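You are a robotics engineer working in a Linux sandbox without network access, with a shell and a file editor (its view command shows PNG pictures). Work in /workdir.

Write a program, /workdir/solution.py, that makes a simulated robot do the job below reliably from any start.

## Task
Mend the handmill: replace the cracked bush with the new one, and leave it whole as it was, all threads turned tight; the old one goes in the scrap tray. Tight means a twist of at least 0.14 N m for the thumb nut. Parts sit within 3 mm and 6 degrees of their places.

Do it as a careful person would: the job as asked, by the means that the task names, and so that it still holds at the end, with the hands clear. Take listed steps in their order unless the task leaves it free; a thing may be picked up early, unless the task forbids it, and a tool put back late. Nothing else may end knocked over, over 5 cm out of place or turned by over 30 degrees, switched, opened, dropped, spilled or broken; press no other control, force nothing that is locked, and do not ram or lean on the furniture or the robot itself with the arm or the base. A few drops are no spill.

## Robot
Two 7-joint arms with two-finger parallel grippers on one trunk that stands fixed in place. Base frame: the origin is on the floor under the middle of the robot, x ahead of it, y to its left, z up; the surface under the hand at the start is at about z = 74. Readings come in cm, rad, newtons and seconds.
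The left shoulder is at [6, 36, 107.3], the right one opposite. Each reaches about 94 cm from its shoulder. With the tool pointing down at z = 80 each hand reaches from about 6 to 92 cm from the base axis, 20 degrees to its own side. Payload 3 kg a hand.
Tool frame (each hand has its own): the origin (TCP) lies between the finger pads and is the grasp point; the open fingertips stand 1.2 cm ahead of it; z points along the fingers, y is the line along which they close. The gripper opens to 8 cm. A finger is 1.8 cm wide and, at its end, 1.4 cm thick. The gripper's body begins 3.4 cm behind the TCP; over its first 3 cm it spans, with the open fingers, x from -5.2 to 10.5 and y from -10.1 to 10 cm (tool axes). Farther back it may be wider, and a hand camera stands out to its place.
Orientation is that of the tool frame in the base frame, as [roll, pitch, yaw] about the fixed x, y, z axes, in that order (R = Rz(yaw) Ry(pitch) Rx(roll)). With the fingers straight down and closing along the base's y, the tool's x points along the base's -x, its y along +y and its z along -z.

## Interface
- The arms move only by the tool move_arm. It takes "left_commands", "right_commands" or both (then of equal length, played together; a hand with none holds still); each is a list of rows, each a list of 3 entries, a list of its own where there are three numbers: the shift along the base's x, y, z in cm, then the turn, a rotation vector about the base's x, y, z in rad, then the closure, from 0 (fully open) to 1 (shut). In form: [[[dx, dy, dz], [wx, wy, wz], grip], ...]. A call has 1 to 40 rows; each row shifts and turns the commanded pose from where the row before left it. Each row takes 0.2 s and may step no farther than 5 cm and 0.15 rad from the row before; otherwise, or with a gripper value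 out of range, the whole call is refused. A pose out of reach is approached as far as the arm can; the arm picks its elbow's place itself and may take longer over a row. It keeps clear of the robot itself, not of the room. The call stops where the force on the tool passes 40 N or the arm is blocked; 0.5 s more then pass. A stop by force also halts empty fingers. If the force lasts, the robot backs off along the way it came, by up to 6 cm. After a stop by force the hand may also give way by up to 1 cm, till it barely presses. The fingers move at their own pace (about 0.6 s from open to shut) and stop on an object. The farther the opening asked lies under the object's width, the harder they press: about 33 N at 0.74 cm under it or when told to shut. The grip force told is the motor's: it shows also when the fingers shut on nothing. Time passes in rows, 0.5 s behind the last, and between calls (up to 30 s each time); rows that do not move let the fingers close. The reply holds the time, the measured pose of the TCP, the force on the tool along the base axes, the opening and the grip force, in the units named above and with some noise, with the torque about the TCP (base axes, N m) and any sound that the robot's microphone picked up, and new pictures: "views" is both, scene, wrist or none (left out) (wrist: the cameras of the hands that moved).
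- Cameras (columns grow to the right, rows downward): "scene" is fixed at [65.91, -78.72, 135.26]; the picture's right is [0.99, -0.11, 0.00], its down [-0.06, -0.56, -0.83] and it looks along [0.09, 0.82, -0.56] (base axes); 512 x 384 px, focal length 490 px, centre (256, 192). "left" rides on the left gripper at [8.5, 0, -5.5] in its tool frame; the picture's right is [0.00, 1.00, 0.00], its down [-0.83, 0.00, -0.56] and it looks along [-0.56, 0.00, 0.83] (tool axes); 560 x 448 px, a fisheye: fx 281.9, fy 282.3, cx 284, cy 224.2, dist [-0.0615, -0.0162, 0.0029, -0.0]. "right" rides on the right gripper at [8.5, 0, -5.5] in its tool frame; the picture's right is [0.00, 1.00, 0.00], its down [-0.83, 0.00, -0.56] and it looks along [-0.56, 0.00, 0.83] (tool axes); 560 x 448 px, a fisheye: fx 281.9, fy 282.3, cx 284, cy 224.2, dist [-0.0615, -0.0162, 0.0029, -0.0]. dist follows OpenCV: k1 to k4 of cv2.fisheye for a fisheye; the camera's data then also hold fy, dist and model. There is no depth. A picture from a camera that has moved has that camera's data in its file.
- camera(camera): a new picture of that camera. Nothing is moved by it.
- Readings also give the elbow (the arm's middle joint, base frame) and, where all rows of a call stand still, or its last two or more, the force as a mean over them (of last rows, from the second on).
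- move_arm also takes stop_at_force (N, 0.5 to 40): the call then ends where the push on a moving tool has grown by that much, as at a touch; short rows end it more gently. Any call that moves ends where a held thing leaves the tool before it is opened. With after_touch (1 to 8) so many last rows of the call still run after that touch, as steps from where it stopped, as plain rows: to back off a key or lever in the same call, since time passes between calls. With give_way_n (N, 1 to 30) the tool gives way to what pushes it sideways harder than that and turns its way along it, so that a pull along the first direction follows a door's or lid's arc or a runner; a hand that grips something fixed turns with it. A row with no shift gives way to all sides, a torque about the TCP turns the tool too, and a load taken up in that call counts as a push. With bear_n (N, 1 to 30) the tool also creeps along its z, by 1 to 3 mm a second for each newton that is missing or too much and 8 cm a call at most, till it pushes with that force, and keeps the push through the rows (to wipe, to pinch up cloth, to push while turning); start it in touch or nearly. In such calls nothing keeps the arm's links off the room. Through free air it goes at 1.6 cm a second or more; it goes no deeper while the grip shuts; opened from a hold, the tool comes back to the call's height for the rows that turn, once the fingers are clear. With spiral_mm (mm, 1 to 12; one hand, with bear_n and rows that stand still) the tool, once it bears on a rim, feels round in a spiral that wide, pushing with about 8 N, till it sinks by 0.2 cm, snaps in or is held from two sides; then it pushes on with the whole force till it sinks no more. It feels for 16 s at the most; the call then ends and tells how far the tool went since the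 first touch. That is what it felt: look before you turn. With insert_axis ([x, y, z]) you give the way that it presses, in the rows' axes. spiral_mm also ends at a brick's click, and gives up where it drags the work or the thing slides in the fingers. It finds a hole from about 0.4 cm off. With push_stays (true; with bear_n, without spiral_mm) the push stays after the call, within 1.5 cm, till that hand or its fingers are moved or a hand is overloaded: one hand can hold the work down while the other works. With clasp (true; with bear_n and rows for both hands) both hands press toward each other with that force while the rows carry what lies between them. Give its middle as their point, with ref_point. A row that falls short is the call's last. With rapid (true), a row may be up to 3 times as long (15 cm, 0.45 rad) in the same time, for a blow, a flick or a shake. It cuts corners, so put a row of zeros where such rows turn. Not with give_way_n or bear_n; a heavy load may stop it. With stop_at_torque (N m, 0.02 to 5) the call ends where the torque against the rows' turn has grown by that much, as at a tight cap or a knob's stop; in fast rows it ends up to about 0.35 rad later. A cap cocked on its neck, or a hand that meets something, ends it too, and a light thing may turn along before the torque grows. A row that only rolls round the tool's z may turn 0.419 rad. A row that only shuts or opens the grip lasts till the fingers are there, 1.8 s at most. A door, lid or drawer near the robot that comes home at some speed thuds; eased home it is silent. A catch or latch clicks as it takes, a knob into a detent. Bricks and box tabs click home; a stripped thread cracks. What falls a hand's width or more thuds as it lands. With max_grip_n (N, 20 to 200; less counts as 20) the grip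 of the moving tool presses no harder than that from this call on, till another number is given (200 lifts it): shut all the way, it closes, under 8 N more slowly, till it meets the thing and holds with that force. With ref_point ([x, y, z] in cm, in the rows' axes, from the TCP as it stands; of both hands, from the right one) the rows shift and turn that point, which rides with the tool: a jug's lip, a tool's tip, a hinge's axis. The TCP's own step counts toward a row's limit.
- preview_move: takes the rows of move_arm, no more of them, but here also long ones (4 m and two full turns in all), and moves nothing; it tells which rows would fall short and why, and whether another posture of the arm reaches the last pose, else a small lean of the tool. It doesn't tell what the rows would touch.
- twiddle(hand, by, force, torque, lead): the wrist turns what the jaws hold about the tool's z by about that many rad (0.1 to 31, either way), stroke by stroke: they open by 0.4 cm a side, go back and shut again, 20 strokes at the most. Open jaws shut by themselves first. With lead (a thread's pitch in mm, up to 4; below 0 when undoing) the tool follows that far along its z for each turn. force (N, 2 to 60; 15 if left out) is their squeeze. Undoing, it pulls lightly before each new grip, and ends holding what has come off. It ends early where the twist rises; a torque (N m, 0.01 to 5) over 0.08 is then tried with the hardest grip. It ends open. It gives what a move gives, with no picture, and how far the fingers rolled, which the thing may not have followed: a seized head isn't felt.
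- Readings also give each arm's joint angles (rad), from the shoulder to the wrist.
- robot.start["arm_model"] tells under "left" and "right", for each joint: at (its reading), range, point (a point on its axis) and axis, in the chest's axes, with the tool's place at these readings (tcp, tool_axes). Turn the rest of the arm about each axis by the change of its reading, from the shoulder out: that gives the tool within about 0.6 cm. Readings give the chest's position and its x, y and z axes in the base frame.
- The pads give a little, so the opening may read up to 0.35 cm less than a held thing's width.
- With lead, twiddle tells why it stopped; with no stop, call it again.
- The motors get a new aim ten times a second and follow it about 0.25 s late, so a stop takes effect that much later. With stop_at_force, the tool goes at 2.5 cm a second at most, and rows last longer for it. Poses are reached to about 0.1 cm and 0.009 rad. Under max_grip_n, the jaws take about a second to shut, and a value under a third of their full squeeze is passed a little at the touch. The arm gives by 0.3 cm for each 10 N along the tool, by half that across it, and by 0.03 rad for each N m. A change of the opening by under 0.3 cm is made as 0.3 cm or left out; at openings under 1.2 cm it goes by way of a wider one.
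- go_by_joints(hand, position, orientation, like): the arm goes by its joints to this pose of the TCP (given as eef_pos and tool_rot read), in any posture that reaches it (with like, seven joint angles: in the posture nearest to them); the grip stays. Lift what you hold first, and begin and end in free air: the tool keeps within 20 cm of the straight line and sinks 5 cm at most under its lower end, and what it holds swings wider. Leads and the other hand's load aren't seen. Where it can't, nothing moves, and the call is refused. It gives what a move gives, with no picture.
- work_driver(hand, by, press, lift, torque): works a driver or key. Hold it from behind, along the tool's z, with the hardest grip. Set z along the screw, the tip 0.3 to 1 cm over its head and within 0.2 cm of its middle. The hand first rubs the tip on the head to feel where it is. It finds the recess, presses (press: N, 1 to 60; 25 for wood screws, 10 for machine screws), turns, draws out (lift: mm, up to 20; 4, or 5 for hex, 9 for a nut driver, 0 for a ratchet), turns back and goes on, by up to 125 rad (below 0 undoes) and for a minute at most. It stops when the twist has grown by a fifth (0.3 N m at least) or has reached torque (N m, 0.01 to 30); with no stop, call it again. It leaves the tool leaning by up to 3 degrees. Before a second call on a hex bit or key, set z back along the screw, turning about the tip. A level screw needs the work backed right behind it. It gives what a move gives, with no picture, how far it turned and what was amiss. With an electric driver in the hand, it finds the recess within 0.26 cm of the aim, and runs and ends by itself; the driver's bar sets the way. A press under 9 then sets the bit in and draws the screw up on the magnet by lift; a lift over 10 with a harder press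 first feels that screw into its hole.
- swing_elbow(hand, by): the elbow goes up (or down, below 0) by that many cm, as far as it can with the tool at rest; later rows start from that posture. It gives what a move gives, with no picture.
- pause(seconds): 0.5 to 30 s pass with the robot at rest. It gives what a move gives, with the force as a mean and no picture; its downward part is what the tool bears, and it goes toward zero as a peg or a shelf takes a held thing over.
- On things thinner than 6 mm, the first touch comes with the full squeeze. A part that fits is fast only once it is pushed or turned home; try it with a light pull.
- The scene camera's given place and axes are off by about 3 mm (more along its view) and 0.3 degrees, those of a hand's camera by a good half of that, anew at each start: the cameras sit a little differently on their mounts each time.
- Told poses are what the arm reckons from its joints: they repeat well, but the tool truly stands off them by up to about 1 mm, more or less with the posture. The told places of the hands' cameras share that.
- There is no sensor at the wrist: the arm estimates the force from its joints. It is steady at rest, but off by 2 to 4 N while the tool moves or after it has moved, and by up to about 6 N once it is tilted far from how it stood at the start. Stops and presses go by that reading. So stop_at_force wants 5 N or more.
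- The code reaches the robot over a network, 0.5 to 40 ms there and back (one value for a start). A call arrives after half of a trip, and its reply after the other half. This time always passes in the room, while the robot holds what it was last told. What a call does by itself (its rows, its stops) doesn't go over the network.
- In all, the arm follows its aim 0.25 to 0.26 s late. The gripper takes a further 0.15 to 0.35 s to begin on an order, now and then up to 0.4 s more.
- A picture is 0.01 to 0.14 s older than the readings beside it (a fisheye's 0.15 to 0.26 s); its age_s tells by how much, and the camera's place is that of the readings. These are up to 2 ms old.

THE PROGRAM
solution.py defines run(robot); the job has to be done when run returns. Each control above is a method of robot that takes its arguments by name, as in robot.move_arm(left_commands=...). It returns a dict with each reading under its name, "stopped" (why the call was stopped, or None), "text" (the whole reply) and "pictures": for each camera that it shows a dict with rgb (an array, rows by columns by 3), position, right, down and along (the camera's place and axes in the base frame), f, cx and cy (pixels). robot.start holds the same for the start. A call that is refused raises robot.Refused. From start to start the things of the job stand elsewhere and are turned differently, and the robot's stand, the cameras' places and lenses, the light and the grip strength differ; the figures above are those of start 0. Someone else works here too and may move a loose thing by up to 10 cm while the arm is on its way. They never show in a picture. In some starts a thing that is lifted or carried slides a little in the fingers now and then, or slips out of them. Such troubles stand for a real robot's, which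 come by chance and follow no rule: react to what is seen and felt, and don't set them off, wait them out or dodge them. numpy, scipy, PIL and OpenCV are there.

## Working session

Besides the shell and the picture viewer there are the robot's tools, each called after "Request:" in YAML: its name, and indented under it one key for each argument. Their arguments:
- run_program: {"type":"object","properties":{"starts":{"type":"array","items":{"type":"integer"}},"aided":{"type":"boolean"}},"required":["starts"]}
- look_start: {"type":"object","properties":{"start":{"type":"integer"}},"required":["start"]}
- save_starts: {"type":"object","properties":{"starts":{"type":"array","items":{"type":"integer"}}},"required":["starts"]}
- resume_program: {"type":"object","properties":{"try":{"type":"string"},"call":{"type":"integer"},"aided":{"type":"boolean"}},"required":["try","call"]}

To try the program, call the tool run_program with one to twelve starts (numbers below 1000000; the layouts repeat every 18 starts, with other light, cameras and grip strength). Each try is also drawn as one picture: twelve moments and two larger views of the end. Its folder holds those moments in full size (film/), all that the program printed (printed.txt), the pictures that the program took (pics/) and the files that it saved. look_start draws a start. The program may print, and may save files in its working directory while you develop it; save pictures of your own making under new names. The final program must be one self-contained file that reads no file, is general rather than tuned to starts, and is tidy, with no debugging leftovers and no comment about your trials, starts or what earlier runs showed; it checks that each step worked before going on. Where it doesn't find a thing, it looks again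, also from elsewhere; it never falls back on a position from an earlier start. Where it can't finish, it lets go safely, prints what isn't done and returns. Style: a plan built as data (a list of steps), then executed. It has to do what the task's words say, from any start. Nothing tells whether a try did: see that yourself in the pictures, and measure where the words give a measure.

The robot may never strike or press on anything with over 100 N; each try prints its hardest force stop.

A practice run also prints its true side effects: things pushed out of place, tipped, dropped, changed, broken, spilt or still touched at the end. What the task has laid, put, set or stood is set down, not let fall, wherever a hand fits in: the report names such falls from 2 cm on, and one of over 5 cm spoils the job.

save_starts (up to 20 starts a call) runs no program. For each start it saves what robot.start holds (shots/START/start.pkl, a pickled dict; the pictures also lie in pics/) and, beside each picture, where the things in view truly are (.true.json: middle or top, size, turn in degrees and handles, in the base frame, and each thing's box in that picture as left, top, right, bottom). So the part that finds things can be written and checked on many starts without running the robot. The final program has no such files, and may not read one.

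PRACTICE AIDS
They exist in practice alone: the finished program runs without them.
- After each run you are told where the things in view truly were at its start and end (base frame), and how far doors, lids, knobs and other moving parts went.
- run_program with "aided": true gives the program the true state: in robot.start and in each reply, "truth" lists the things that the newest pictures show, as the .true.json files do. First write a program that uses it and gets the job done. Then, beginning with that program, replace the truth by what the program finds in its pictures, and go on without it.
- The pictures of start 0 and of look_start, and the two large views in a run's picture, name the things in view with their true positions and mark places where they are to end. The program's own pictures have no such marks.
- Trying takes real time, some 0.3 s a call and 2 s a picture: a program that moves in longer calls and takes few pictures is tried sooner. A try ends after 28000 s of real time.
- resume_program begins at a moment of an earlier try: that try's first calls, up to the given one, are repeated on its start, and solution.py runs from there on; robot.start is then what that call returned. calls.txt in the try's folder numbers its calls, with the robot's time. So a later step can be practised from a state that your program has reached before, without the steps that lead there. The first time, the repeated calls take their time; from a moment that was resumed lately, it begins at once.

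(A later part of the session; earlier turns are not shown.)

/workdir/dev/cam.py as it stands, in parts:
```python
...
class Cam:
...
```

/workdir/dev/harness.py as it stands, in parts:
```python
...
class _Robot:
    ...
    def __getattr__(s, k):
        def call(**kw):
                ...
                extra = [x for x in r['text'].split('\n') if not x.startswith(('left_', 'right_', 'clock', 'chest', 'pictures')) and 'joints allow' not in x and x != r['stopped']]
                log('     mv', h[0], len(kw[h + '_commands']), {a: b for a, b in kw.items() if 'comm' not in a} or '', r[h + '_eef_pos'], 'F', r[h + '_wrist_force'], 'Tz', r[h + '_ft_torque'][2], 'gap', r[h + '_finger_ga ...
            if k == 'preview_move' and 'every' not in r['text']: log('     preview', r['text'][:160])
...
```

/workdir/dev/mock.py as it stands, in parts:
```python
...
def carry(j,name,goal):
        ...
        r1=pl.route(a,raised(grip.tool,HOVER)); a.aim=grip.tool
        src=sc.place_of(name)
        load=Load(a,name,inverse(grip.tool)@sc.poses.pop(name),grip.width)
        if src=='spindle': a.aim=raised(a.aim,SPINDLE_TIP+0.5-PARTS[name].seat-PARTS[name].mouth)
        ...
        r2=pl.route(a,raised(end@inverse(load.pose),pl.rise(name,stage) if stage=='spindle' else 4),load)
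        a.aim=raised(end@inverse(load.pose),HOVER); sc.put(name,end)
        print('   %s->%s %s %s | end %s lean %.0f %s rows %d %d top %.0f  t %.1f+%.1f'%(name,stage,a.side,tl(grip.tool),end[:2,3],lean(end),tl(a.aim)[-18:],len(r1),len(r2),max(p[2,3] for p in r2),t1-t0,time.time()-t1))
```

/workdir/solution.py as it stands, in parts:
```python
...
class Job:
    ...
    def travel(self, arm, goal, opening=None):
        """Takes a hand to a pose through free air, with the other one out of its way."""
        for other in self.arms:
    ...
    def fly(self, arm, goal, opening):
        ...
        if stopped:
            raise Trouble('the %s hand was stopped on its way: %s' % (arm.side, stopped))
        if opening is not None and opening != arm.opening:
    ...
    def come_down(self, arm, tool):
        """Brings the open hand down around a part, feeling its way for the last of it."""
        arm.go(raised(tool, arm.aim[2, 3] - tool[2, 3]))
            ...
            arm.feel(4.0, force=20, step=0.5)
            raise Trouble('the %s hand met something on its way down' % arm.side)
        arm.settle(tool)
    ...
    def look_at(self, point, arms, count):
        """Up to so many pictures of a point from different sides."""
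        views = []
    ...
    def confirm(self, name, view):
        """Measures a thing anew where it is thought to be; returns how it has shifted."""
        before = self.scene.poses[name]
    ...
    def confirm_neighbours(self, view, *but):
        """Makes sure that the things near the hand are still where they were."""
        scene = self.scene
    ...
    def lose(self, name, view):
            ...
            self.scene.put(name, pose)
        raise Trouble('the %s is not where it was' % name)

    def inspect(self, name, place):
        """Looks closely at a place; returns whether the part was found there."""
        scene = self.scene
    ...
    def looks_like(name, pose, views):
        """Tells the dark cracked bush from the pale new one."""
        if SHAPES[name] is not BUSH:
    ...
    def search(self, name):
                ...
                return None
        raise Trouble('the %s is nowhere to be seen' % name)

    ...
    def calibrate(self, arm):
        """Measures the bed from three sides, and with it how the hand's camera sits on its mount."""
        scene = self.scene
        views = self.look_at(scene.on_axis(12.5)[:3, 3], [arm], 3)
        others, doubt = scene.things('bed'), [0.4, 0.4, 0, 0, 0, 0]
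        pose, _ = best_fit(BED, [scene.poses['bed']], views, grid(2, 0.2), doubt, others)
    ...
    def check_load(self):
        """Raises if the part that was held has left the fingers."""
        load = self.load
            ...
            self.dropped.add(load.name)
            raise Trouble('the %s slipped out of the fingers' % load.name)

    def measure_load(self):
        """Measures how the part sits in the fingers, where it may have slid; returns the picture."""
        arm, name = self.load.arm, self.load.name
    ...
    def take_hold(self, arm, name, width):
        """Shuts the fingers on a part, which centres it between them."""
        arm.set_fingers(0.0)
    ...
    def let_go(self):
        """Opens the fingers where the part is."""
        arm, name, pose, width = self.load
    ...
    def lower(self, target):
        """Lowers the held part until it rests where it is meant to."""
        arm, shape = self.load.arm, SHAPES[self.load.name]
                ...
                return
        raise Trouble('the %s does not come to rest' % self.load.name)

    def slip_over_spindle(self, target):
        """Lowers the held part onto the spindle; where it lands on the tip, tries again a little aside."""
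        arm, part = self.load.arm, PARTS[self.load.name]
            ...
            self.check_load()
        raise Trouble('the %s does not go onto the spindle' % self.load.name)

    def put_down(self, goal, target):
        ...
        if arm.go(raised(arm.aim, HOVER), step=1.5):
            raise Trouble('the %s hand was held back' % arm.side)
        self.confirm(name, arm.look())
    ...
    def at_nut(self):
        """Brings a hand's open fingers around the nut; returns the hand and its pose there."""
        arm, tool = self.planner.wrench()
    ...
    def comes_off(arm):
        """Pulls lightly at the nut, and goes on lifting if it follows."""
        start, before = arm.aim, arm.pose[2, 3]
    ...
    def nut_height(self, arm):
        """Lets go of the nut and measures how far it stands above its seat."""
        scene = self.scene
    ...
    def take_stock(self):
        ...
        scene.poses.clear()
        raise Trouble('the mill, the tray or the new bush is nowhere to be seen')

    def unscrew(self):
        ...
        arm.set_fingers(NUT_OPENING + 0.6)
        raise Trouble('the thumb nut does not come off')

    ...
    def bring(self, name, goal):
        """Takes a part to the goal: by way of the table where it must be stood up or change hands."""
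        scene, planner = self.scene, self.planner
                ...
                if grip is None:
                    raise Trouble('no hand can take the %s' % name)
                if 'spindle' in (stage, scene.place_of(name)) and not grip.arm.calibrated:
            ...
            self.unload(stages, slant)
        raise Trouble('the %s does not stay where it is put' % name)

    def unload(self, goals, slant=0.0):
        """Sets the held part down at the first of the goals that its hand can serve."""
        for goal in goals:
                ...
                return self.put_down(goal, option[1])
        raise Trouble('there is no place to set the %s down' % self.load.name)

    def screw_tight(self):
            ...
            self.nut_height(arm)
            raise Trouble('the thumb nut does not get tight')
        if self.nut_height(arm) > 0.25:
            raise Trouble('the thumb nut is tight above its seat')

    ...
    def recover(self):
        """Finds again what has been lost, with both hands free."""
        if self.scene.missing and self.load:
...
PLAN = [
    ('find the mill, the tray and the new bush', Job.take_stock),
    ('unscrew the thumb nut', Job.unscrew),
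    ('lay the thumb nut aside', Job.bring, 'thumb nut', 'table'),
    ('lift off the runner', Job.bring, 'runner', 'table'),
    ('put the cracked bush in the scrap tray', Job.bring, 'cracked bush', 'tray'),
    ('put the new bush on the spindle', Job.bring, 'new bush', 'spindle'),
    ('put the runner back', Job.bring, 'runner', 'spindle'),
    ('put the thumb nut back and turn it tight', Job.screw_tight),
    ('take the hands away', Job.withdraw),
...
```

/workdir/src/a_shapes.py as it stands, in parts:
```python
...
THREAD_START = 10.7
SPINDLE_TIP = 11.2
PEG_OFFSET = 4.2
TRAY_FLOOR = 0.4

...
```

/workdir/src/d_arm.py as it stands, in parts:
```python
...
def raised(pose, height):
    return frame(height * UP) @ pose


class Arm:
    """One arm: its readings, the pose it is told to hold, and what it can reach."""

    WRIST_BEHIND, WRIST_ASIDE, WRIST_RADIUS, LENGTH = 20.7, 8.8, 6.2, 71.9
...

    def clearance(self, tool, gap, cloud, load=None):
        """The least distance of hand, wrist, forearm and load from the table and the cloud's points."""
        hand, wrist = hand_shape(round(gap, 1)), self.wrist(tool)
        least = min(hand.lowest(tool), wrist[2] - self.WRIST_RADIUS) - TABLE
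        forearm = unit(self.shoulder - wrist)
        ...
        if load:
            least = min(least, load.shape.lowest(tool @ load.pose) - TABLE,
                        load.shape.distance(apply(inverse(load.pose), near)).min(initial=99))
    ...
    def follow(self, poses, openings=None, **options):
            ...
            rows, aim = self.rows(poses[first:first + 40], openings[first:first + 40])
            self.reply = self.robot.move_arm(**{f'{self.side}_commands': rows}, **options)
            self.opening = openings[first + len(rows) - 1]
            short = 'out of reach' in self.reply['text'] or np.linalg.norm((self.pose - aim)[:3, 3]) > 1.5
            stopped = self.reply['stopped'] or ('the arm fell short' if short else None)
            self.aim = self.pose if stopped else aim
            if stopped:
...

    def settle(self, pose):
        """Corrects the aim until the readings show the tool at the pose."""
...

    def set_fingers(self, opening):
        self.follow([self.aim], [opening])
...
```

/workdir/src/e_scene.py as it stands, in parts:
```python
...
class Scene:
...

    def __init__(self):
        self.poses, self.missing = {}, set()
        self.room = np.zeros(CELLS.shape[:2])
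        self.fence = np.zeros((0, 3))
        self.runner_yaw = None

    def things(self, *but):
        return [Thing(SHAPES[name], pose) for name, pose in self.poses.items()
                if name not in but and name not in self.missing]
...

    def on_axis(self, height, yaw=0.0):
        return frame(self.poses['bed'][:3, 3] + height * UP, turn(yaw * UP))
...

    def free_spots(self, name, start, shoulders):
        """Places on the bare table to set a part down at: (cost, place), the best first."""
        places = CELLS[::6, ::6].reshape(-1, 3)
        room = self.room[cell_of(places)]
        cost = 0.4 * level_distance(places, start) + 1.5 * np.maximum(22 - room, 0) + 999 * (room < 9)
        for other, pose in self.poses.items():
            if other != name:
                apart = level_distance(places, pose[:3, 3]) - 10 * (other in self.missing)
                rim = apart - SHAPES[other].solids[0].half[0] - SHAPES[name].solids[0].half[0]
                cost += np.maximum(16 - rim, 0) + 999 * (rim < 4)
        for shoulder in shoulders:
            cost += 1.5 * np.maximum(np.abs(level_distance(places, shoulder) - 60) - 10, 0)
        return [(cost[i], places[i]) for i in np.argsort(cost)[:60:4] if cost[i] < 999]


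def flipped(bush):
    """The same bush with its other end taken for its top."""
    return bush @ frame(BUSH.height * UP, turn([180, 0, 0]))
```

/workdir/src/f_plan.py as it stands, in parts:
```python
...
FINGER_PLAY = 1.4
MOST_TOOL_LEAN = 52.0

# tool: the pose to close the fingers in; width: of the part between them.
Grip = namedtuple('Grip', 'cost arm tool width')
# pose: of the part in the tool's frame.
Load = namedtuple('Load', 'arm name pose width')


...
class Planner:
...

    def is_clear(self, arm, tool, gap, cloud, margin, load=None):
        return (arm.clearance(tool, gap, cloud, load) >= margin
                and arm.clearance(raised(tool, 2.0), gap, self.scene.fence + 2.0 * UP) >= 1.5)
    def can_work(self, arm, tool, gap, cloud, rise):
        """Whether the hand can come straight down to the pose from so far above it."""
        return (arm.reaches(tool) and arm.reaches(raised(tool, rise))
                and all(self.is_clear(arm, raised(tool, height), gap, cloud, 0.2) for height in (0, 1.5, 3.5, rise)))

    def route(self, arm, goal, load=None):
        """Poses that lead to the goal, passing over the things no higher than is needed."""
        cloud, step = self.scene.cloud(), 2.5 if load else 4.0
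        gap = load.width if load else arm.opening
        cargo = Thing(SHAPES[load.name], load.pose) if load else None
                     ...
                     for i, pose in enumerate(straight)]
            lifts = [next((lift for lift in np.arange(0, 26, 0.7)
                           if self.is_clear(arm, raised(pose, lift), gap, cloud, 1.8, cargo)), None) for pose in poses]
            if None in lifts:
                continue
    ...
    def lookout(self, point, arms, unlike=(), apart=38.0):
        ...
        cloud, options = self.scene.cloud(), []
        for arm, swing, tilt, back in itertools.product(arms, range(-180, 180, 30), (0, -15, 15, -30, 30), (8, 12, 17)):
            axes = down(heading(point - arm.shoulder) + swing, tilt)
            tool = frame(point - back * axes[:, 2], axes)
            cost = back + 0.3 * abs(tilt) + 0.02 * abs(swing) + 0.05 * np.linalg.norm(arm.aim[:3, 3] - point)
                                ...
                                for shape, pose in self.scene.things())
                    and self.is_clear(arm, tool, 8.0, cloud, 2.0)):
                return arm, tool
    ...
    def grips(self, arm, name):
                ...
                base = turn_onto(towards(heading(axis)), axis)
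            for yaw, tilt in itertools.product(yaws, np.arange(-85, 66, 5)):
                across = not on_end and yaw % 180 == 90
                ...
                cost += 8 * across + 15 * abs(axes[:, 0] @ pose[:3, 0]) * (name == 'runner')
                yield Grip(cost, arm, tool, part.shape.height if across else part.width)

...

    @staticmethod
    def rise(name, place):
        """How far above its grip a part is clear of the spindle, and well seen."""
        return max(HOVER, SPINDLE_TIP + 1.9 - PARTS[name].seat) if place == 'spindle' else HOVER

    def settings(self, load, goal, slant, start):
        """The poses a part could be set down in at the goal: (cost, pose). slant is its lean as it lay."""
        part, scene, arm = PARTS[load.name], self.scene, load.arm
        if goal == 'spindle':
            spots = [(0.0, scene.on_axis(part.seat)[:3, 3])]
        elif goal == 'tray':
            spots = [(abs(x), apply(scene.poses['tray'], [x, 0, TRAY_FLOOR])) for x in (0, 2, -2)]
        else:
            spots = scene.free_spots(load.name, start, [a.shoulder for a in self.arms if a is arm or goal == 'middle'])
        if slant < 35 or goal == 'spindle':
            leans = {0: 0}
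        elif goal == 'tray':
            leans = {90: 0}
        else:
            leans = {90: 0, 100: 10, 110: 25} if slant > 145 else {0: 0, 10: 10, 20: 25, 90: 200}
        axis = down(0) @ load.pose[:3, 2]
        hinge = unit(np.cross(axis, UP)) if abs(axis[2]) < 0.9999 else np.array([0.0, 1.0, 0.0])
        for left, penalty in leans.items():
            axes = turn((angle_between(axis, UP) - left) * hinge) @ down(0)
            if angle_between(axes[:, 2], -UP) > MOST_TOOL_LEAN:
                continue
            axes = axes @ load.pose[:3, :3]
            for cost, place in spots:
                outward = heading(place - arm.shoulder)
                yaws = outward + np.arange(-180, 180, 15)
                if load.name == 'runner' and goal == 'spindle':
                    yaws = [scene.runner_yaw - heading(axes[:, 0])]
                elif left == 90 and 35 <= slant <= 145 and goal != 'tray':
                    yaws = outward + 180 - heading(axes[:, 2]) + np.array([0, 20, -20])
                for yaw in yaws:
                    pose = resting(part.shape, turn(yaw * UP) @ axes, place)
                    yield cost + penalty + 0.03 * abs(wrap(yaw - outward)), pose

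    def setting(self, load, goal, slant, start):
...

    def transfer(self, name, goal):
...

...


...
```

```bash
cd /workdir && grep -B9 "slipped out" runs/013_start34/log.txt | cut -c1-200; grep -E "identify|spots|looks_like" runs/013_start34/log.txt | cut -c1-200; cat runs/013_start34/printed.txt | tail -5; ls runs/013_start34 runs/013_start34/film
```

```text
 272.7 #104      mv r 2  [91.69, -25.78, 80.66] F [0.7, -1.8, -0.3] Tz 0.06 gap 3.77  
 274.8 #105      mv r 8 {'stop_at_force': 10} [91.69, -25.81, 77.19] F [1.5, -0.7, 0.8] Tz 0.05 gap 3.77  
 275.6 #106      mv r 1  [91.67, -25.77, 77.23] F [1.4, -0.5, 0.5] Tz 0.06 gap 3.77  
 276.3 #107      mv r 1  [91.77, -25.75, 77.18] F [1.3, -0.7, 0.4] Tz 0.08 gap 3.77  
 277.0 #108      mv r 1  [91.76, -25.74, 77.16] F [1.1, -1.1, 0.0] Tz 0.14 gap 3.77  
 277.7 #109      mv r 1  [91.68, -25.78, 77.28] F [1.4, -0.8, -0.4] Tz -0.04 gap 3.77  
 278.8 #110      mv r 1  [91.67, -25.75, 77.28] F [1.7, -0.6, -0.1] Tz -0.08 gap 2.28  
 278.8 #110 route right to [59.04 -8.97 81.28] yaw 27 slant 30 top 81.3 
 281.4 #111      mv r 23  [81.64, -20.59, 80.25] F [0.6, -0.8, 1.3] Tz 0.12 gap 0.0 stopped in row 8 (right hand): the held thing left the tool; the commanded pose is now the measured  
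 281.4 #111 >>>     the new bush slipped out of the fingers
--
 441.7 #225      mv r 2 {'views': 'wrist'} [58.15, -21.23, 81.95] F [0.2, -1.2, 1.2] Tz -0.31 gap 3.74  
 441.7 #225 measure new bush q0.83 est [ 59.03 -20.97  75.17] lean 90.0 yaw -70 | err [ 0.03 -0.07 -0.03] tilt 90 yaw 106.0 
 441.7 #225 measure thumb nut q0.89 est [ 70.9  -30.08  75.05] lean 0.1 yaw -100 | err [ 0.1  -0.08  0.05] tilt 0 yaw 51.0 
 442.5 #226      mv r 1  [58.15, -21.23, 81.95] F [0.1, -1.3, 1.3] Tz -0.31 gap 3.74  
 443.5 #227      mv r 2  [58.18, -21.21, 78.87] F [0.6, -0.9, 1.9] Tz -0.16 gap 3.74  
 445.4 #228      mv r 7 {'stop_at_force': 10} [58.24, -21.18, 75.46] F [0.5, -0.6, 1.0] Tz 0.15 gap 3.74  
 446.5 #229      mv r 1  [58.24, -21.18, 75.46] F [0.7, -0.6, 0.8] Tz 0.15 gap 2.24  
 446.5 #229 route right to [ 58.21 -21.22  79.54] yaw 16 slant 0 top 79.5 
 448.1 #230      mv r 6  [58.17, -21.21, 79.48] F [2.6, 0.1, 0.6] Tz -0.19 gap 0.0 stopped in row 6 (right hand): the held thing left the tool; the commanded pose is now the measured  
 448.1 #230 >>>     the new bush slipped out of the fingers
--
 667.8 #395      mv r 1  [55.31, -21.13, 75.44] F [2.0, -1.4, 0.7] Tz -0.1 gap 3.74  
 668.9 #396      mv r 1  [55.31, -21.13, 75.43] F [2.1, -1.3, 0.7] Tz -0.1 gap 2.24  
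 668.9 #396 route right to [ 55.22 -21.23  79.53] yaw 17 slant 0 top 79.5 
 670.6 #397      mv r 6  [55.12, -21.3, 79.49] F [1.1, -0.4, -0.4] Tz -0.15 gap 2.24  
 671.5 #398      mv r 2 {'views': 'wrist'} [55.12, -21.3, 79.48] F [1.0, -0.4, -0.4] Tz -0.15 gap 2.24  
 671.5 #398 measure_load new bush q0.96 inhand [-2.59  0.01  0.25] est [ 55.87 -21.06  79.24] lean 89.7 yaw -143 | err [ 0.07 -0.06  0.04] tilt 90 yaw -74.0 
 671.5 #398 measure thumb nut q0.89 est [ 70.94 -30.1   75.05] lean 0.1 yaw -100 | err [ 0.14 -0.1   0.05] tilt 0 yaw 51.0 
 672.3 #399      mv r 1  [55.17, -21.28, 79.49] F [1.0, -1.0, -0.3] Tz -0.18 gap 2.24  
 673.2 #400      mv r 5 {'stop_at_force': 7.0} [55.2, -21.31, 78.35] F [1.2, -0.8, 1.0] Tz -0.03 gap 0.0 stopped in row 3 (right hand): the held thing left the tool; the commanded pose is now the meas
 673.2 #400 >>>     the new bush slipped out of the fingers
  31.6 #12 spots new bush [[92.0, -26.0, 76.0], [70.0, 18.0, 76.0], [68.0, 12.0, 76.0]] (2.1s)
  47.5 #16 spots new bush [[92.0, -26.0, 76.0], [84.0, -9.0, 76.0], [80.0, -34.0, 76.0]] (1.6s)
  47.5 #16 identify new bush at [ 91.5 -26.   75.5] q0.67 est [ 91.72 -25.75  75.77] lean 0.9 yaw 0 | err [ 0.12 -0.15 -0.03] tilt 0 yaw -179.0 
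  47.5 #16 looks_like True 
 297.6 #118 spots new bush [[82.0, -22.0, 76.0], [70.0, 18.0, 76.0]] (1.5s)
 308.4 #122 spots new bush [[82.0, -22.0, 76.0], [84.0, -10.0, 76.0], [76.0, -33.0, 76.0]] (1.6s)
 308.4 #122 identify new bush at [ 82.5 -22.   75.5] q0.75 est [ 82.4  -22.45  75.16] lean 89.6 yaw -0 | err [ 0.1  -0.05 -0.04] tilt 90 yaw 90.0 
 308.4 #122 looks_like True 
 463.0 #237 spots new bush [[58.0, -20.0, 76.0], [60.0, -45.0, 76.0], [70.0, 18.0, 76.0]] (1.7s)
 473.3 #241 spots new bush [[57.0, -20.0, 76.0], [62.0, -44.0, 76.0], [62.0, -14.0, 76.0], [70.0, -23.0, 76.0], [68.0, 16.0, 76.0], [68.0, -30.0, 76.0], [64.0, 14.0, 76.0], [70.0, -10.0, 76.0]] (2.0s)
 473.3 #241 identify new bush at [ 57.  -20.   75.5] q0.76 est [ 57.77 -20.34  75.09] lean 89.8 yaw 19 | err [ 0.07 -0.04 -0.11] tilt 90 yaw -66.0 
 473.3 #241 looks_like True 
 688.2 #407 spots new bush [[55.0, -20.0, 76.0], [70.0, 18.0, 76.0], [58.0, -45.0, 76.0]] (1.5s)
 698.3 #411 spots new bush [[54.0, -20.0, 76.0], [60.0, -44.0, 76.0], [68.0, -24.0, 76.0], [66.0, -30.0, 76.0], [70.0, -10.0, 76.0], [68.0, 15.0, 76.0]] (1.5s)
 698.3 #411 identify new bush at [ 54.5 -20.5  75.5] q0.70 est [ 55.18 -20.92  75.13] lean 89.8 yaw -118 | err [ 0.08 -0.02 -0.07] tilt 90 yaw -25.0 (1.1s)
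 698.3 #411 looks_like True 
673     the new bush slipped out of the fingers
830     the new bush does not stay where it is put
949     the new bush does not stay where it is put
1068     the new bush does not stay where it is put
1075 Not done: put the new bush on the spindle; put the runner back; put the thumb nu
runs/013_start34:
calls.txt
film
film.png
log.txt
pics
printed.txt
rec.pkl
solution.py

runs/013_start34/film:
00_0s.png
01_24s.png
02_77s.png
03_143s.png
04_202s.png
05_286s.png
06_354s.png
07_488s.png
08_603s.png
09_746s.png
10_1019s.png
11_1075s.png
```

```bash
cd /workdir && cat >> dev/mock.py <<'E'
def recorded(run, n=None):
    R=pickle.load(open('/workdir/runs/%s/rec.pkl'%run,'rb')); e=R['rec'][-1] if n is None else [r for r in R['rec'] if r['n']<=n][-1]
    j=Job(MockRobot()); sc=j.scene
    sc.poses=dict(e['poses']); sc.missing=set(e['missing']); sc.room=R['room'].astype(float); sc.fence=R['fence'].astype(float)
    for a in j.arms: a.aim=a.home
    return j,R,e
def recview(run,e):
    f=[p for p in glob.glob('/workdir/runs/%s/pics/*_%s.png'%(run,e['side']))]; f.sort()
    for p in f:
        d=json.load(open(p[:-4]+'.json'))
        v=np.linalg.norm(np.array(d['position'])-apply(e['tool'],CAMERA))
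        if v<0.8 and abs(int(os.path.basename(p).split('_')[0])-e['n'])<=1: return View(loadpic(p),e['mount'].copy(),Thing(hand_shape(round(e['gap'],1),False),e['tool']))
E
ls runs/013_start21/pics | head -30; cat > tmp/p2.py <<'E'
exec(open('/workdir/dev/mock.py').read())
j,R,e=recorded('013_start21'); sc=j.scene
print({k:(v[:3,3],heading(v[:3,0])) for k,v in sc.poses.items()})
f=sc.fence[sc.fence[:,2]==74]; print(f[level_distance(f,sc.poses['bed'][:3,3]).argsort()[:6]])
arm=j.arms[1]; point = apply(sc.on_axis(THREAD_START), PARTS['thumb nut'].grip); peg=heading(sc.poses['runner'][:3,0]); cloud=sc.cloud('thumb nut')
for sw in (-20,-10,0,10):
  for tilt in (0,4):
    t=frame(point,down(peg+sw,tilt))
    print(sw,tilt,[(arm.reaches(p),round(arm.clearance(p,NUT_OPENING,cloud),2),round(arm.clearance(p,NUT_OPENING,sc.fence),2)) for p in [spun(t,a) for a in (-30,0,30)]])
E
python3 tmp/p2.py | sed 's/np.float64//g; s/np.True_/T/g'
```

```text
000_left.json
000_left.png
000_right.json
000_right.png
000_scene.json
000_scene.png
003_left.json
003_left.png
008_right.json
008_right.png
011_right.json
011_right.png
013_right.json
013_right.png
016_right.json
016_right.png
020_right.json
020_right.png
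022_right.json
022_right.png
{'bed': (array([80.1 , -6.65, 74.  ]), 0.0), 'tray': (array([85.63, 17.17, 74.  ]), -70.16847295200559), 'cracked bush': (array([80.1 , -6.65, 79.  ]), 0.0), 'thumb nut': (array([80.1 , -6.65, 83.9 ]), 0.0), 'runner': (array([80.1 , -6.65, 79.  ]), 112.70981587494221)}
[[106.5  -1.   74. ]
 [107.   -3.5  74. ]
 [106.    1.5  74. ]
 [107.   -2.   74. ]
 [106.5   0.5  74. ]
 [107.5  -7.   74. ]]
-20 0 [(True, (-0.3), (11.05)), (True, (0.85), (11.05)), (True, (0.85), (11.05))]
-20 4 [(True, (-0.1), (10.99)), (True, (1.06), (10.99)), (np.False_, (1.08), (10.99))]
-10 0 [(True, (0.17), (11.05)), (True, (0.85), (11.05)), (True, (0.85), (11.05))]
-10 4 [(True, (0.42), (10.99)), (True, (1.08), (10.99)), (np.False_, (1.06), (10.99))]
0 0 [(True, (0.59), (11.05)), (True, (0.85), (11.05)), (True, (0.59), (11.05))]
0 4 [(True, (0.84), (10.99)), (True, (1.08), (10.99)), (np.False_, (0.84), (10.99))]
10 0 [(True, (0.85), (11.05)), (True, (0.85), (11.05)), (True, (0.17), (11.05))]
10 4 [(True, (1.06), (10.99)), (np.False_, (1.08), (10.99)), (np.False_, (0.42), (10.99))]
```

```bash
cd /workdir && awk '$1>640' runs/013_start23/log.txt | cut -c1-190; echo; awk '$1>265 && $1<290' runs/013_start23/log.txt | cut -c1-150; python3 dev/sheet.py tmp/s1.png 3 1.6 150,120,420,360 $(ls runs/013_start34/pics/*_right.png | sed -n '17p;20,24p')
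```

```text
 640.4 #230      mv l 40 {'stop_at_torque': 0.25} [64.39, 5.24, 86.17] F [-0.1, -0.1, 1.8] Tz -0.23 gap 3.84 stopped in row 9 (left hand): the torque grew by the amount asked; the commanded 
 641.1 #231      mv l 1  [64.39, 5.24, 86.16] F [-0.2, -0.2, 2.1] Tz -0.23 gap 3.61  
 643.5 #232      mv l 9  [64.46, 5.38, 86.19] F [0.6, -0.6, -0.1] Tz -0.3 gap 3.61  
 644.6 #233      mv l 1  [64.35, 5.41, 86.15] F [-2.5, -0.2, 0.7] Tz -0.23 gap 2.76  
 645.5 #234      mv l 2  [64.36, 5.36, 86.17] F [-1.8, -0.8, -0.4] Tz 0.03 gap 2.83  
 646.5 #235      mv l 2  [64.41, 5.36, 86.17] F [-1.7, 0.6, 0.0] Tz -0.01 gap 2.83  
 647.4 #236      mv l 2  [64.46, 5.37, 86.18] F [0.9, 1.0, -1.4] Tz 0.2 gap 2.76  
 648.4 #237      mv l 2  [64.45, 5.31, 86.18] F [1.4, -1.9, -0.5] Tz 0.03 gap 2.83  
 649.5 #238      mv l 3  [64.45, 5.28, 86.18] F [3.9, -3.9, -0.2] Tz -0.07 gap 2.83  
 650.4 #239      mv l 2  [64.52, 5.25, 86.21] F [4.4, -3.4, -0.6] Tz 0.21 gap 2.76  
 658.3 #240      mv l 40 {'stop_at_torque': 0.25} [64.35, 5.36, 86.18] F [0.9, 0.7, -0.3] Tz -0.04 gap 2.78 stopped in row 23 (left hand): the torque grew by the amount asked; the commanded 
 659.7 #241      mv l 1  [64.33, 5.31, 86.19] F [1.2, -1.4, -0.4] Tz -0.11 gap 3.59  
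 660.4 #242      mv l 1  [64.41, 5.29, 86.2] F [1.6, -1.2, -0.1] Tz -0.14 gap 3.59  
 661.6 #243      mv l 1  [64.33, 5.29, 86.18] F [-0.9, -0.1, 0.2] Tz -0.02 gap 2.78  
 662.6 #244      mv l 2  [64.35, 5.29, 86.17] F [-3.6, -0.3, -0.3] Tz 0.08 gap 2.83  
 663.8 #245      mv l 3  [64.37, 5.28, 86.18] F [-2.2, -0.4, 0.7] Tz -0.01 gap 2.83  
 664.7 #246      mv l 2  [64.39, 5.31, 86.16] F [1.1, -1.0, -0.3] Tz 0.43 gap 2.76  
 665.6 #247      mv l 2  [64.41, 5.3, 86.17] F [1.7, -0.4, -0.6] Tz 0.26 gap 2.83  
 666.8 #248      mv l 1  [64.41, 5.29, 86.17] F [1.0, -0.6, -0.3] Tz -0.03 gap 4.23  
 668.3 #249      mv l 5  [64.43, 5.29, 92.75] F [1.4, -0.4, -1.6] Tz -0.12 gap 4.23  
 669.3 #250      mv l 2 {'views': 'wrist'} [64.42, 5.29, 92.72] F [1.5, -0.4, -1.5] Tz -0.12 gap 4.23  
 669.3 #250 measure bed q0.82 est [64.34  5.24 79.6 ] lean 0.0 yaw 0 | err [0.04 0.04 0.  ] tilt 0 yaw -98.0 
 669.3 #250 nut_height 0.00 q0.85 est [64.34  5.25 84.95] lean 0.0 yaw 0 | err [0.04 0.05 0.05] tilt 0 yaw 90.0 
 669.3 #250 >>> take the hands away
 669.3 #250 route left to [ 40.  44. 108.] yaw 0 slant 0 top 108.0 
 673.4 #251      mv l 17  [39.94, 43.92, 107.96] F [0.2, -0.7, -1.3] Tz -0.29 gap 4.23  
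 674.5 #252      mv l 1  [39.95, 43.92, 107.96] F [0.4, -0.6, -0.8] Tz -0.3 gap 8.0  
 674.5 #252 route right to [ 40. -44. 108.] yaw 0 slant 0 top 108.0 
 676.0 #253      mv r 5  [39.99, -43.99, 108.0] F [-1.0, -0.2, -1.2] Tz -0.04 gap 8.0  
 676.0 #253 >>> Done: the handmill is mended.

 269.9 #60      mv l 40  [64.36, 5.21, 86.25] F [-0.1, -1.5, -0.5] Tz -0.1 gap 3.59  
 280.6 #61      mv l 40  [64.38, 5.19, 86.26] F [1.0, -1.4, -2.0] Tz -0.11 gap 3.59  
 283.9 #62      mv l 10  [64.36, 5.21, 86.26] F [-0.3, -0.8, 0.6] Tz -0.18 gap 2.78  
 285.1 #63      mv l 3  [64.34, 5.19, 86.56] F [0.3, -0.8, -1.2] Tz -0.19 gap 2.78  
 287.0 #64      mv l 7 {'stop_at_force': 7.0} [64.34, 5.18, 87.58] F [0.3, 0.1, -1.4] Tz -0.27 gap 2.78  
 287.0 #64 >>> lay the thumb nut aside
 287.0 #64 route left to [65.02 45.   78.56] yaw 9 slant 4 camdown top 93.5 
```

```bash
cd /workdir && awk '$1>470 && $1<642' runs/013_start23/log.txt | cut -c1-170 | sed 's/  */ /g; s/{.stop_at_torque.: 0.25}/T/' | cut -c1-110; head -c 1200 runs/013_start23/calls.txt
```

```text
 470.5 #185 mv l 8 [64.21, 5.23, 92.73] F [0.6, -1.7, 0.5] Tz -0.22 gap 4.19 
 471.2 #186 mv l 1 [64.21, 5.24, 92.73] F [0.7, -1.5, 0.7] Tz -0.23 gap 4.19 
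 472.1 #187 mv l 2 {'views': 'wrist'} [64.21, 5.24, 92.73] F [0.7, -1.6, 0.8] Tz -0.23 gap 4.19 
 472.1 #187 measure bed q0.84 est [64.34 5.27 79.6 ] lean 0.0 yaw 0 | err [0.04 0.07 0. ] tilt 0 yaw -96.0 
 472.9 #188 mv l 1 [64.21, 5.24, 92.73] F [0.6, -1.7, 0.7] Tz -0.22 gap 4.19 
 473.9 #189 mv l 2 [64.24, 5.22, 89.74] F [1.9, -2.0, 0.6] Tz -0.29 gap 4.19 
 476.0 #190 mv l 8 {'stop_at_force': 10} [64.26, 5.2, 86.28] F [1.0, -1.8, 1.5] Tz -0.02 gap 4.19 
 476.7 #191 mv l 1 [64.34, 5.28, 86.24] F [1.5, -1.9, 0.9] Tz -0.16 gap 4.19 
 485.9 #192 mv l 29 [64.4, 5.21, 86.17] F [4.9, -1.8, -0.2] Tz -0.16 gap 2.78 
 501.1 #193 mv l 40 T [64.39, 5.22, 86.17] F [5.0, -3.4, -1.5] Tz -0.23 gap 2.78 
 505.0 #194 mv l 40 T [64.29, 5.26, 86.21] F [0.3, -0.7, 0.0] Tz -0.28 gap 2.78 stopped in row 6 (left hand): 
 506.4 #195 mv l 1 [64.29, 5.27, 86.2] F [0.3, -1.2, 0.1] Tz -0.33 gap 3.59 
 507.2 #196 mv l 1 [64.45, 5.37, 86.22] F [0.5, -1.4, -0.6] Tz -0.18 gap 3.59 
 508.3 #197 mv l 1 [64.34, 5.39, 86.19] F [-2.3, 0.0, 0.3] Tz -0.17 gap 2.78 
 509.2 #198 mv l 2 [64.37, 5.37, 86.18] F [-2.1, -2.1, -0.1] Tz -0.06 gap 2.78 
 510.2 #199 mv l 2 [64.4, 5.36, 86.19] F [-1.1, -3.3, 0.3] Tz 0.15 gap 2.78 
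 511.1 #200 mv l 2 [64.42, 5.33, 86.19] F [0.9, -3.4, 0.4] Tz -0.14 gap 2.78 
 512.1 #201 mv l 2 [64.44, 5.31, 86.18] F [0.3, -1.1, 1.3] Tz -0.12 gap 2.78 
 513.0 #202 mv l 2 [64.45, 5.27, 86.17] F [1.3, -1.1, -0.1] Tz -0.41 gap 2.78 
 513.9 #203 mv l 2 [64.46, 5.24, 86.17] F [4.5, -6.3, -1.2] Tz -0.26 gap 2.78 
 532.3 #204 mv l 40 T [64.45, 5.22, 86.14] F [4.4, -4.6, -0.6] Tz -0.23 gap 2.78 
 548.3 #205 mv l 40 T [64.41, 5.22, 86.13] F [-0.3, -3.8, -0.3] Tz -0.18 gap 2.78 
 561.8 #206 mv l 40 T [64.53, 5.25, 86.16] F [5.9, -4.0, -0.3] Tz -0.09 gap 2.78 
 577.4 #207 mv l 40 T [64.44, 5.24, 86.2] F [2.1, -4.6, 0.6] Tz -0.13 gap 2.76 
 592.3 #208 mv l 40 T [64.46, 5.24, 86.22] F [3.0, -3.3, 0.5] Tz -0.17 gap 2.76 
 599.0 #209 mv l 40 T [64.47, 5.29, 86.22] F [2.1, 1.0, 0.5] Tz -0.34 gap 3.56 stopped in row 17 (left hand): 
 599.8 #210 mv l 1 [64.45, 5.26, 86.19] F [1.9, 0.8, 0.7] Tz -0.33 gap 3.56 
 601.9 #211 mv l 8 [64.38, 5.28, 86.22] F [0.4, 0.2, -0.9] Tz -0.23 gap 3.56 
 603.0 #212 mv l 1 [64.35, 5.3, 86.22] F [-1.0, 0.6, -0.3] Tz -0.23 gap 2.78 
 604.2 #213 mv l 3 [64.38, 5.31, 86.22] F [0.3, -1.4, 0.3] Tz 0.03 gap 2.83 
 605.3 #214 mv l 3 [64.4, 5.3, 86.22] F [0.1, -1.5, -0.7] Tz 0.02 gap 2.81 
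 606.5 #215 mv l 3 [64.48, 5.35, 86.2] F [0.4, 0.5, -0.4] Tz 0.17 gap 2.78 
 607.4 #216 mv l 2 [64.39, 5.23, 86.19] F [0.9, -1.8, -1.1] Tz 0.22 gap 2.83 
 608.5 #217 mv l 3 [64.42, 5.23, 86.19] F [3.1, -1.4, -0.2] Tz 0.16 gap 2.81 
 609.5 #218 mv l 2 [64.45, 5.22, 86.2] F [5.0, -1.8, -0.2] Tz 0.19 gap 2.78 
 612.7 #219 mv l 40 T [64.38, 5.37, 86.18] F [1.2, -1.3, 0.1] Tz -0.07 gap 2.83 stopped in row 7 (left hand): 
 614.2 #220 mv l 1 [64.38, 5.37, 86.19] F [1.0, 0.0, -0.4] Tz -0.08 gap 3.61 
 614.9 #221 mv l 1 [64.46, 5.27, 86.16] F [0.6, -0.6, 0.3] Tz -0.2 gap 3.61 
 616.0 #222 mv l 1 [64.36, 5.32, 86.17] F [-1.9, 0.2, 1.0] Tz -0.22 gap 2.83 
 617.0 #223 mv l 2 [64.39, 5.32, 86.17] F [1.2, -1.0, 0.0] Tz -0.09 gap 2.81 
 618.1 #224 mv l 3 [64.42, 5.34, 86.17] F [1.7, -0.9, -0.2] Tz 0.06 gap 2.76 
 619.1 #225 mv l 2 [64.47, 5.34, 86.17] F [3.3, -0.6, 1.0] Tz 0.04 gap 2.78 
 620.0 #226 mv l 2 [64.42, 5.26, 86.17] F [5.6, -0.9, -0.2] Tz 0.16 gap 2.83 
 621.1 #227 mv l 3 [64.41, 5.23, 86.17] F [4.6, -1.7, 0.5] Tz -0.1 gap 2.81 
 622.3 #228 mv l 3 [64.4, 5.21, 86.17] F [1.8, -2.1, 0.4] Tz 0.26 gap 2.78 
 636.2 #229 mv l 40 T [64.43, 5.24, 86.18] F [1.1, -2.2, -0.3] Tz 0.05 gap 2.78 
 640.4 #230 mv l 40 T [64.39, 5.24, 86.17] F [-0.1, -0.1, 1.8] Tz -0.23 gap 3.84 stopped in row 9 (left hand):
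 641.1 #231 mv l 1 [64.39, 5.24, 86.16] F [-0.2, -0.2, 2.1] Tz -0.23 gap 3.61 
1 3.4 s move_arm
2 5.3 s move_arm
3 6.3 s move_arm
4 9.0 s move_arm
5 11.8 s move_arm
6 12.7 s move_arm
7 19.3 s move_arm
8 23.1 s move_arm
9 24.1 s move_arm
10 27.9 s move_arm
11 28.9 s move_arm
12 35.5 s move_arm
13 36.4 s move_arm
14 44.1 s move_arm
15 45.1 s move_arm
16 50.3 s move_arm
17 51.2 s move_arm
18 55.5 s preview_move
19 63.6 s move_arm
20 65.0 s move_arm
21 65.9 s move_arm
22 66.7 s move_arm
23 67.7 s move_arm
24 69.8 s move_arm
25 81.2 s move_arm
26 92.5 s move_arm
27 94.2 s move_arm
28 95.4 s move_arm
29 96.3 s move_arm
30 107.2 s move_arm
31 117.9 s move_arm
32 121.3 s move_arm
33 122.4 s move_arm
34 123.4 s move_arm
35 134.3 s move_arm
36 145.2 s move_arm
37 148.4 s move_arm
38 149.5 s move_arm
39 150.4 s move_arm
40 161.8 s move_arm
41 172.6 s move_arm
42 175.5 s move_arm
43 176.7 s move_arm
44 177.6 s move_arm
45 188.6 s move_arm
46 199.3 s move_arm
47 202.6 s move_arm
48 203.7 s move_arm
49 204.7 s move_arm
50 216.4 s move_arm
51 227.0 s move_arm
52 230.3 s move_arm
53 231.4 s move_arm
54 232.4 s move_arm
55 243.3 s move_arm
56 253.7 s move_arm
57 257.0 s move_arm
58 258.2 s move_arm
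59 259.1 s move_arm
60 269.9 s move_arm
61 280.6 s move_arm
62 283.9 s move_ar
```

View /workdir/tmp/s1.png

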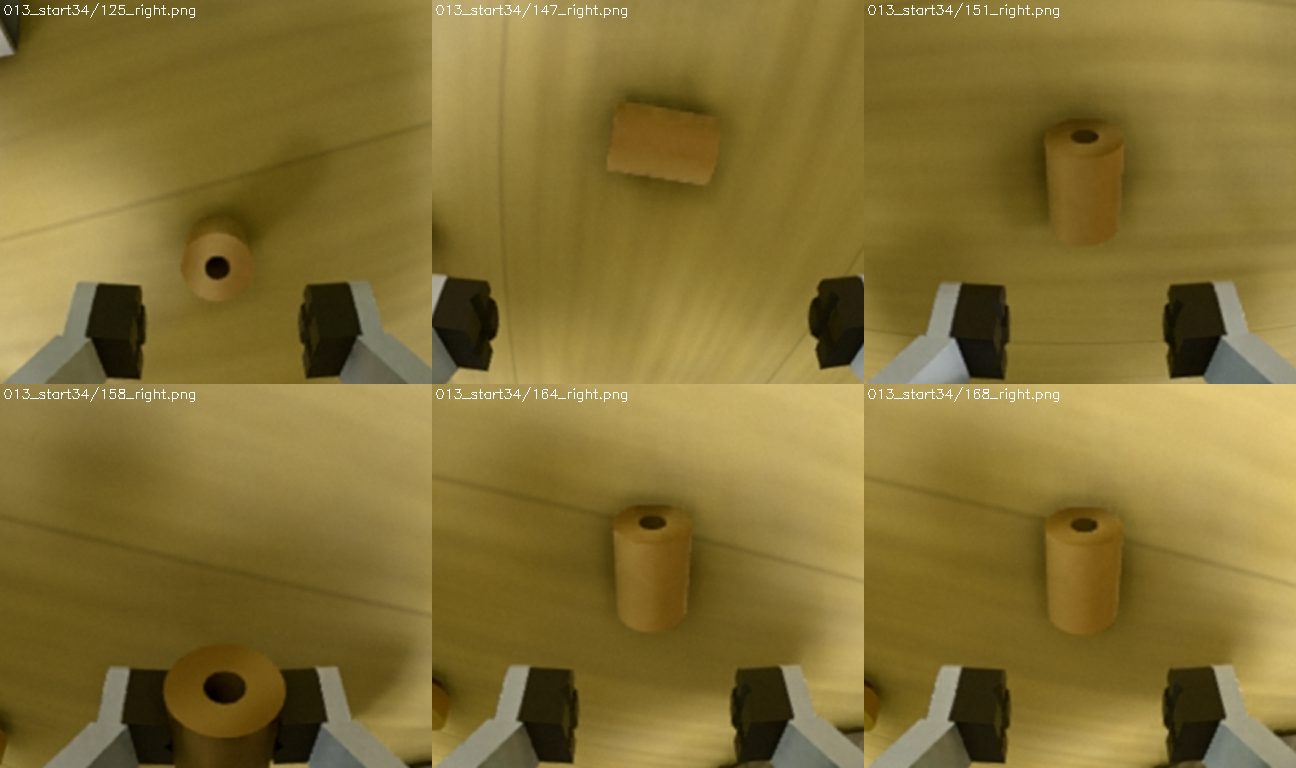

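```bash
cd /workdir && python3 - <<'E'
def sub(p, pairs):
    s=open(p).read()
    for a,b in pairs:
        assert s.count(a)==1, (p,a[:60],s.count(a))
        s=s.replace(a,b)
    open(p,'w').write(s)
def cut(p, a, b, new):
    s=open(p).read(); i=s.index(a); j=s.index(b,i) if b else len(s); open(p,'w').write(s[:i]+new+s[j:])

sub('src/a_shapes.py',[("SPINDLE_TIP = 11.2\n","SPINDLE_TIP = 11.2\nPITCH = 0.125\n")])
sub('src/d_arm.py',[
("""    return frame(height * UP) @ pose
""","""    return frame(height * UP) @ pose


def spun(pose, angle):
    return frame(pose[:3, 3], turn(angle * UP) @ pose[:3, :3])
"""),
('''    def clearance(self, tool, gap, cloud, load=None):
        """The least distance of hand, wrist, forearm and load from the table and the cloud's points."""''',
'''    def clearance(self, tool, gap, cloud, load=None, floor=TABLE):
        """The least distance of hand, wrist, forearm and load from the floor and the cloud's points."""'''),
("wrist[2] - self.WRIST_RADIUS) - TABLE","wrist[2] - self.WRIST_RADIUS) - floor"),
("load.shape.lowest(tool @ load.pose) - TABLE","load.shape.lowest(tool @ load.pose) - floor"),
("""            self.reply = self.robot.move_arm(**{f'{self.side}_commands': rows}, **options)
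""","""            try:
                self.reply = self.robot.move_arm(**{f'{self.side}_commands': rows}, **options)
            except self.robot.Refused as refusal:
                raise Trouble('a move was refused: %s' % refusal) from refusal
"""),
])
cut('src/d_arm.py','    def settle(self','    def set_fingers','''    def settle(self, pose, point=(0, 0, 0)):
        """Corrects the aim until the readings show a point of the tool's frame where the pose has it."""
        for gain in (0.8, 0.55, 0.4):
            error = apply(pose, point) - apply(self.pose, point)
            if np.linalg.norm(error[:2]) < 0.06 and abs(error[2]) < 0.12:
                return
            self.go(frame(gain * error) @ self.aim, step=1.0)

''')

sub('src/e_scene.py',[
("""    def on_axis(self""","""    def top(self):
        \"\"\"The height that nothing of the job stands out above.\"\"\"
        return max(self.cloud()[:, 2].max(initial=TABLE), self.floor())

    def floor(self):
        \"\"\"How low a hand may go: not among the things while a tall one is missing.\"\"\"
        return TABLE + (PLATEAU + RUNNER.height + 2.0 if self.missing & {'bed', 'runner'} else 0.0)

    def on_axis(self"""),
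])
cut('src/e_scene.py','    def free_spots(self','def flipped','''    def free_spots(self, name, start, shoulders):
        """Places on the bare table to set a part down at: (cost, place), the best first."""
        places = CELLS[::4, ::4].reshape(-1, 3)
        room, radius = self.room[cell_of(places)], SHAPES[name].solids[0].half[0]
        cost = 0.5 * level_distance(places, start) + 1.5 * np.maximum(20 - room, 0) + 999 * (room < 9)
        for other, pose in self.poses.items():
            if other == name or (other in PARTS and self.place_of(other) != 'table'):
                continue
            reach = radius + SHAPES[other].solids[0].half[0] + 10 * (other in self.missing)
            rim = level_distance(places, pose[:3, 3]) - reach
            cost += 1.5 * np.maximum(12 - rim, 0) + 999 * (rim < 4)
            if level_distance(start, pose[:3, 3]) > reach + 3:
                passing = np.min([level_distance(start + share * (places - start), pose[:3, 3])
                                  for share in np.linspace(0, 1, 12)], axis=0)
                cost += 3 * np.clip(reach + 3 - passing, 0, 5)
        for shoulder in shoulders:
            cost += 1.5 * np.maximum(np.abs(level_distance(places, shoulder) - 60) - 12, 0)
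        chosen = []
        for i in np.argsort(cost)[:150]:
            if cost[i] < 999 and all(level_distance(places[i], place) > 5 for _, place in chosen):
                chosen.append((cost[i], places[i]))
        return chosen[:8]


''')

sub('src/f_plan.py',[
("MOST_TOOL_LEAN = 52.0\n","MOST_TOOL_LEAN = 56.0\nSTROKE = 60.0\nNUT_OPENING = 3.6\n"),
("""    def is_clear(self, arm, tool, gap, cloud, margin, load=None):
        return (arm.clearance(tool, gap, cloud, load) >= margin""","""    def is_clear(self, arm, tool, gap, cloud, margin, load=None, floor=TABLE):
        return (arm.clearance(tool, gap, cloud, load, floor) >= margin"""),
("arm.reaches(raised(tool, rise))\n","arm.reaches(raised(tool, rise), spare=0.2)\n"),
('''passing over the things no higher than is needed."""
        cloud, step = self.scene.cloud(), 2.5 if load else 4.0
''','''with a load as low as the things allow, without one above them all."""
        cloud, step = self.scene.cloud(), 2.5 if load else 4.0
        floor = self.scene.floor() if load else self.scene.top()
'''),
('"""Poses that lead to the goal, with','"""Poses that lead to the goal: with'),
("""            lifts = [next((lift for lift in np.arange(0, 26, 0.7)
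                           if self.is_clear(arm, raised(pose, lift), gap, cloud, 1.8, cargo)), None) for pose in poses]
""","""            lifts = [next((lift for lift in np.arange(0, 30, 0.7)
                           if self.is_clear(arm, raised(pose, lift), gap, cloud, 1.6, cargo, floor)), None)
                     for pose in poses]
"""),
("""        for arm, swing, tilt, back in itertools.product(arms, range(-180, 180, 30), (0, -15, 15, -30, 30), (8, 12, 17)):
""","""        for arm, swing, tilt, back in itertools.product(arms, range(-180, 180, 30), (0, -15, 15, -30, 30),
                                                        (8, 12, 17, 23, 28)):
"""),
("self.is_clear(arm, tool, 8.0, cloud, 2.0)):","self.is_clear(arm, tool, 8.0, cloud, 3.0, floor=self.scene.floor())):"),
])
cut('src/f_plan.py','    def settings(self','    def setting(self','''    @staticmethod
    def stances(load, goal, slant):
        """The leans a part could be let go in, if it lay with this slant: (cost, lean, the part's axes)."""
        shape, hand = SHAPES[load.name], hand_shape(round(load.width + FINGER_PLAY, 1))
        if slant < 35 or goal == 'spindle':
            leans = {0: 0}
        elif goal == 'tray':
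            leans = {90: 0}
        else:
            leans = {90: 0, 100: 15, 110: 40} if slant > 145 else {0: 0, 8: 15, 16: 40, 90: 200}
        axis = down(0) @ load.pose[:3, 2]
        hinge = unit(np.cross(axis, UP)) if abs(axis[2]) < 0.9999 else np.array([0.0, 1.0, 0.0])
        ground = PARTS[load.name].seat * (goal == 'spindle')
        for left, cost in leans.items():
            axes = turn((angle_between(axis, UP) - left) * hinge) @ down(0) @ load.pose[:3, :3]
            tool = resting(shape, axes, ground * UP) @ inverse(load.pose)
            if angle_between(tool[:3, 2], -UP) <= MOST_TOOL_LEAN and hand.lowest(tool) > 0.2:
                yield cost, left, axes

    def settings(self, load, goal, slant, start):
        """The poses a part could be set down in at the goal: (cost, pose)."""
        part, scene, arm = PARTS[load.name], self.scene, load.arm
        if goal == 'spindle':
            spots = [(0.0, scene.on_axis(part.seat)[:3, 3])]
        elif goal == 'tray':
            spots = [(abs(x), apply(scene.poses['tray'], [x, 0, TRAY_FLOOR])) for x in (0, 2, -2)]
        else:
            spots = scene.free_spots(load.name, start, [a.shoulder for a in self.arms if a is arm or goal == 'middle'])
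        for (penalty, left, axes), (cost, place) in itertools.product(self.stances(load, goal, slant), spots):
            outward = heading(place - arm.shoulder)
            yaws = outward + np.arange(-180, 180, 15)
            if load.name == 'runner' and goal == 'spindle':
                yaws = [scene.runner_yaw - heading(axes[:, 0])]
            elif left == 90 and slant <= 145 and goal != 'tray':
                yaws = outward + 180 - heading(axes[:, 2]) + np.array([0, 20, -20])
            for yaw in yaws:
                pose = resting(part.shape, turn(yaw * UP) @ axes, place)
                yield cost + penalty + 0.03 * abs(wrap(yaw - outward)), pose

''')
cut('src/f_plan.py','    def transfer(self',None,'''    def transfer(self, name, goal):
        """The best grip with which one hand can take a part and set it down at the goal; or None."""
        pose, cloud = self.scene.poses[name], self.scene.cloud(name)
        at_spindle = 'spindle' in (goal, self.scene.place_of(name))
        options, found, settings = [], [], {}
        for grip in (grip for arm in self.arms for grip in self.grips(arm, name) if arm.reaches(grip.tool)):
            grip = grip._replace(cost=grip.cost + 8 * (at_spindle and not grip.arm.calibrated))
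            stance = next(self.stances(grip.load(name, rise=0.3), goal, lean(pose)), None)
            if stance:
                options.append((grip.cost + stance[0], grip))
        for _, grip in sorted(options, key=lambda option: option[0]):
            grip = self.fitted(grip, name, cloud)
            if grip is None:
                continue
            load = grip.load(name)
            alike = (grip.arm.side, *np.round(load.pose[:3, 0 if name == 'runner' else 2:], 1).ravel())
            if alike not in settings:
                settings[alike] = self.setting(load, goal, lean(pose), pose[:3, 3])
            if settings[alike]:
                found.append((grip.cost + settings[alike][0], grip))
            if len(found) >= 10:
                break
        for _, grip in sorted(found, key=lambda option: option[0]):
            setting = self.setting(grip.load(name), goal, lean(pose), pose[:3, 3])
            tools = [grip.tool, setting[1] @ inverse(grip.load(name).pose)] if setting else []
            if tools and grip.arm.previews_well([raised(tool, rise) for tool in tools for rise in (HOVER, 0)]):
                return grip
        return None

    def wrench(self):
        """A hand and its pose in the middle of a stroke that turns the nut without meeting the peg."""
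        point = apply(self.scene.on_axis(THREAD_START), PARTS['thumb nut'].grip)
        peg, cloud = heading(self.scene.poses['runner'][:3, 0]), self.scene.cloud('thumb nut')
        options = [(abs(tilt) + 3 * abs(roll) + 0.01 * abs(swing) + 8 * (not arm.calibrated), arm,
                    frame(point, down(peg + swing, tilt) @ turn([roll, 0, 0])))
                   for arm, swing, tilt, roll in itertools.product(
                       self.arms, range(-180, 180, 5), range(-24, 25, 4), (0, -2, 2, -4, 4, -6, 6))]
        for _, arm, tool in sorted(options, key=lambda option: option[0]):
            stroke = [spun(tool, share * STROKE) for share in (-0.5, -0.25, 0, 0.25, 0.5)]
            if (all(arm.reaches(pose, spare=0.5) and self.is_clear(arm, pose, NUT_OPENING, cloud, 0.3) for pose in stroke)
                    and self.can_work(arm, tool, NUT_OPENING + 0.6, cloud, HOVER) and arm.previews_well(stroke)):
                return arm, tool
        raise Trouble('no hand can turn the nut')
''')
sub('src/f_plan.py',[
("""# tool: the pose to close the fingers in; width: of the part between them.
Grip = namedtuple('Grip', 'cost arm tool width')
# pose: of the part in the tool's frame.
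Load = namedtuple('Load', 'arm name pose width')
""","""# pose: of the part in the tool's frame; width: of the part between the fingers.
Load = namedtuple('Load', 'arm name pose width')


class Grip(namedtuple('Grip', 'cost arm tool pose width')):
    \"\"\"The tool's pose to shut the fingers in, on a part that lies in a pose.\"\"\"

    def load(self, name, rise=0.0):
        return Load(self.arm, name, inverse(raised(self.tool, rise)) @ self.pose, self.width)
"""),
("yield Grip(cost, arm, tool, part.shape.height","yield Grip(cost, arm, tool, pose, part.shape.height"),
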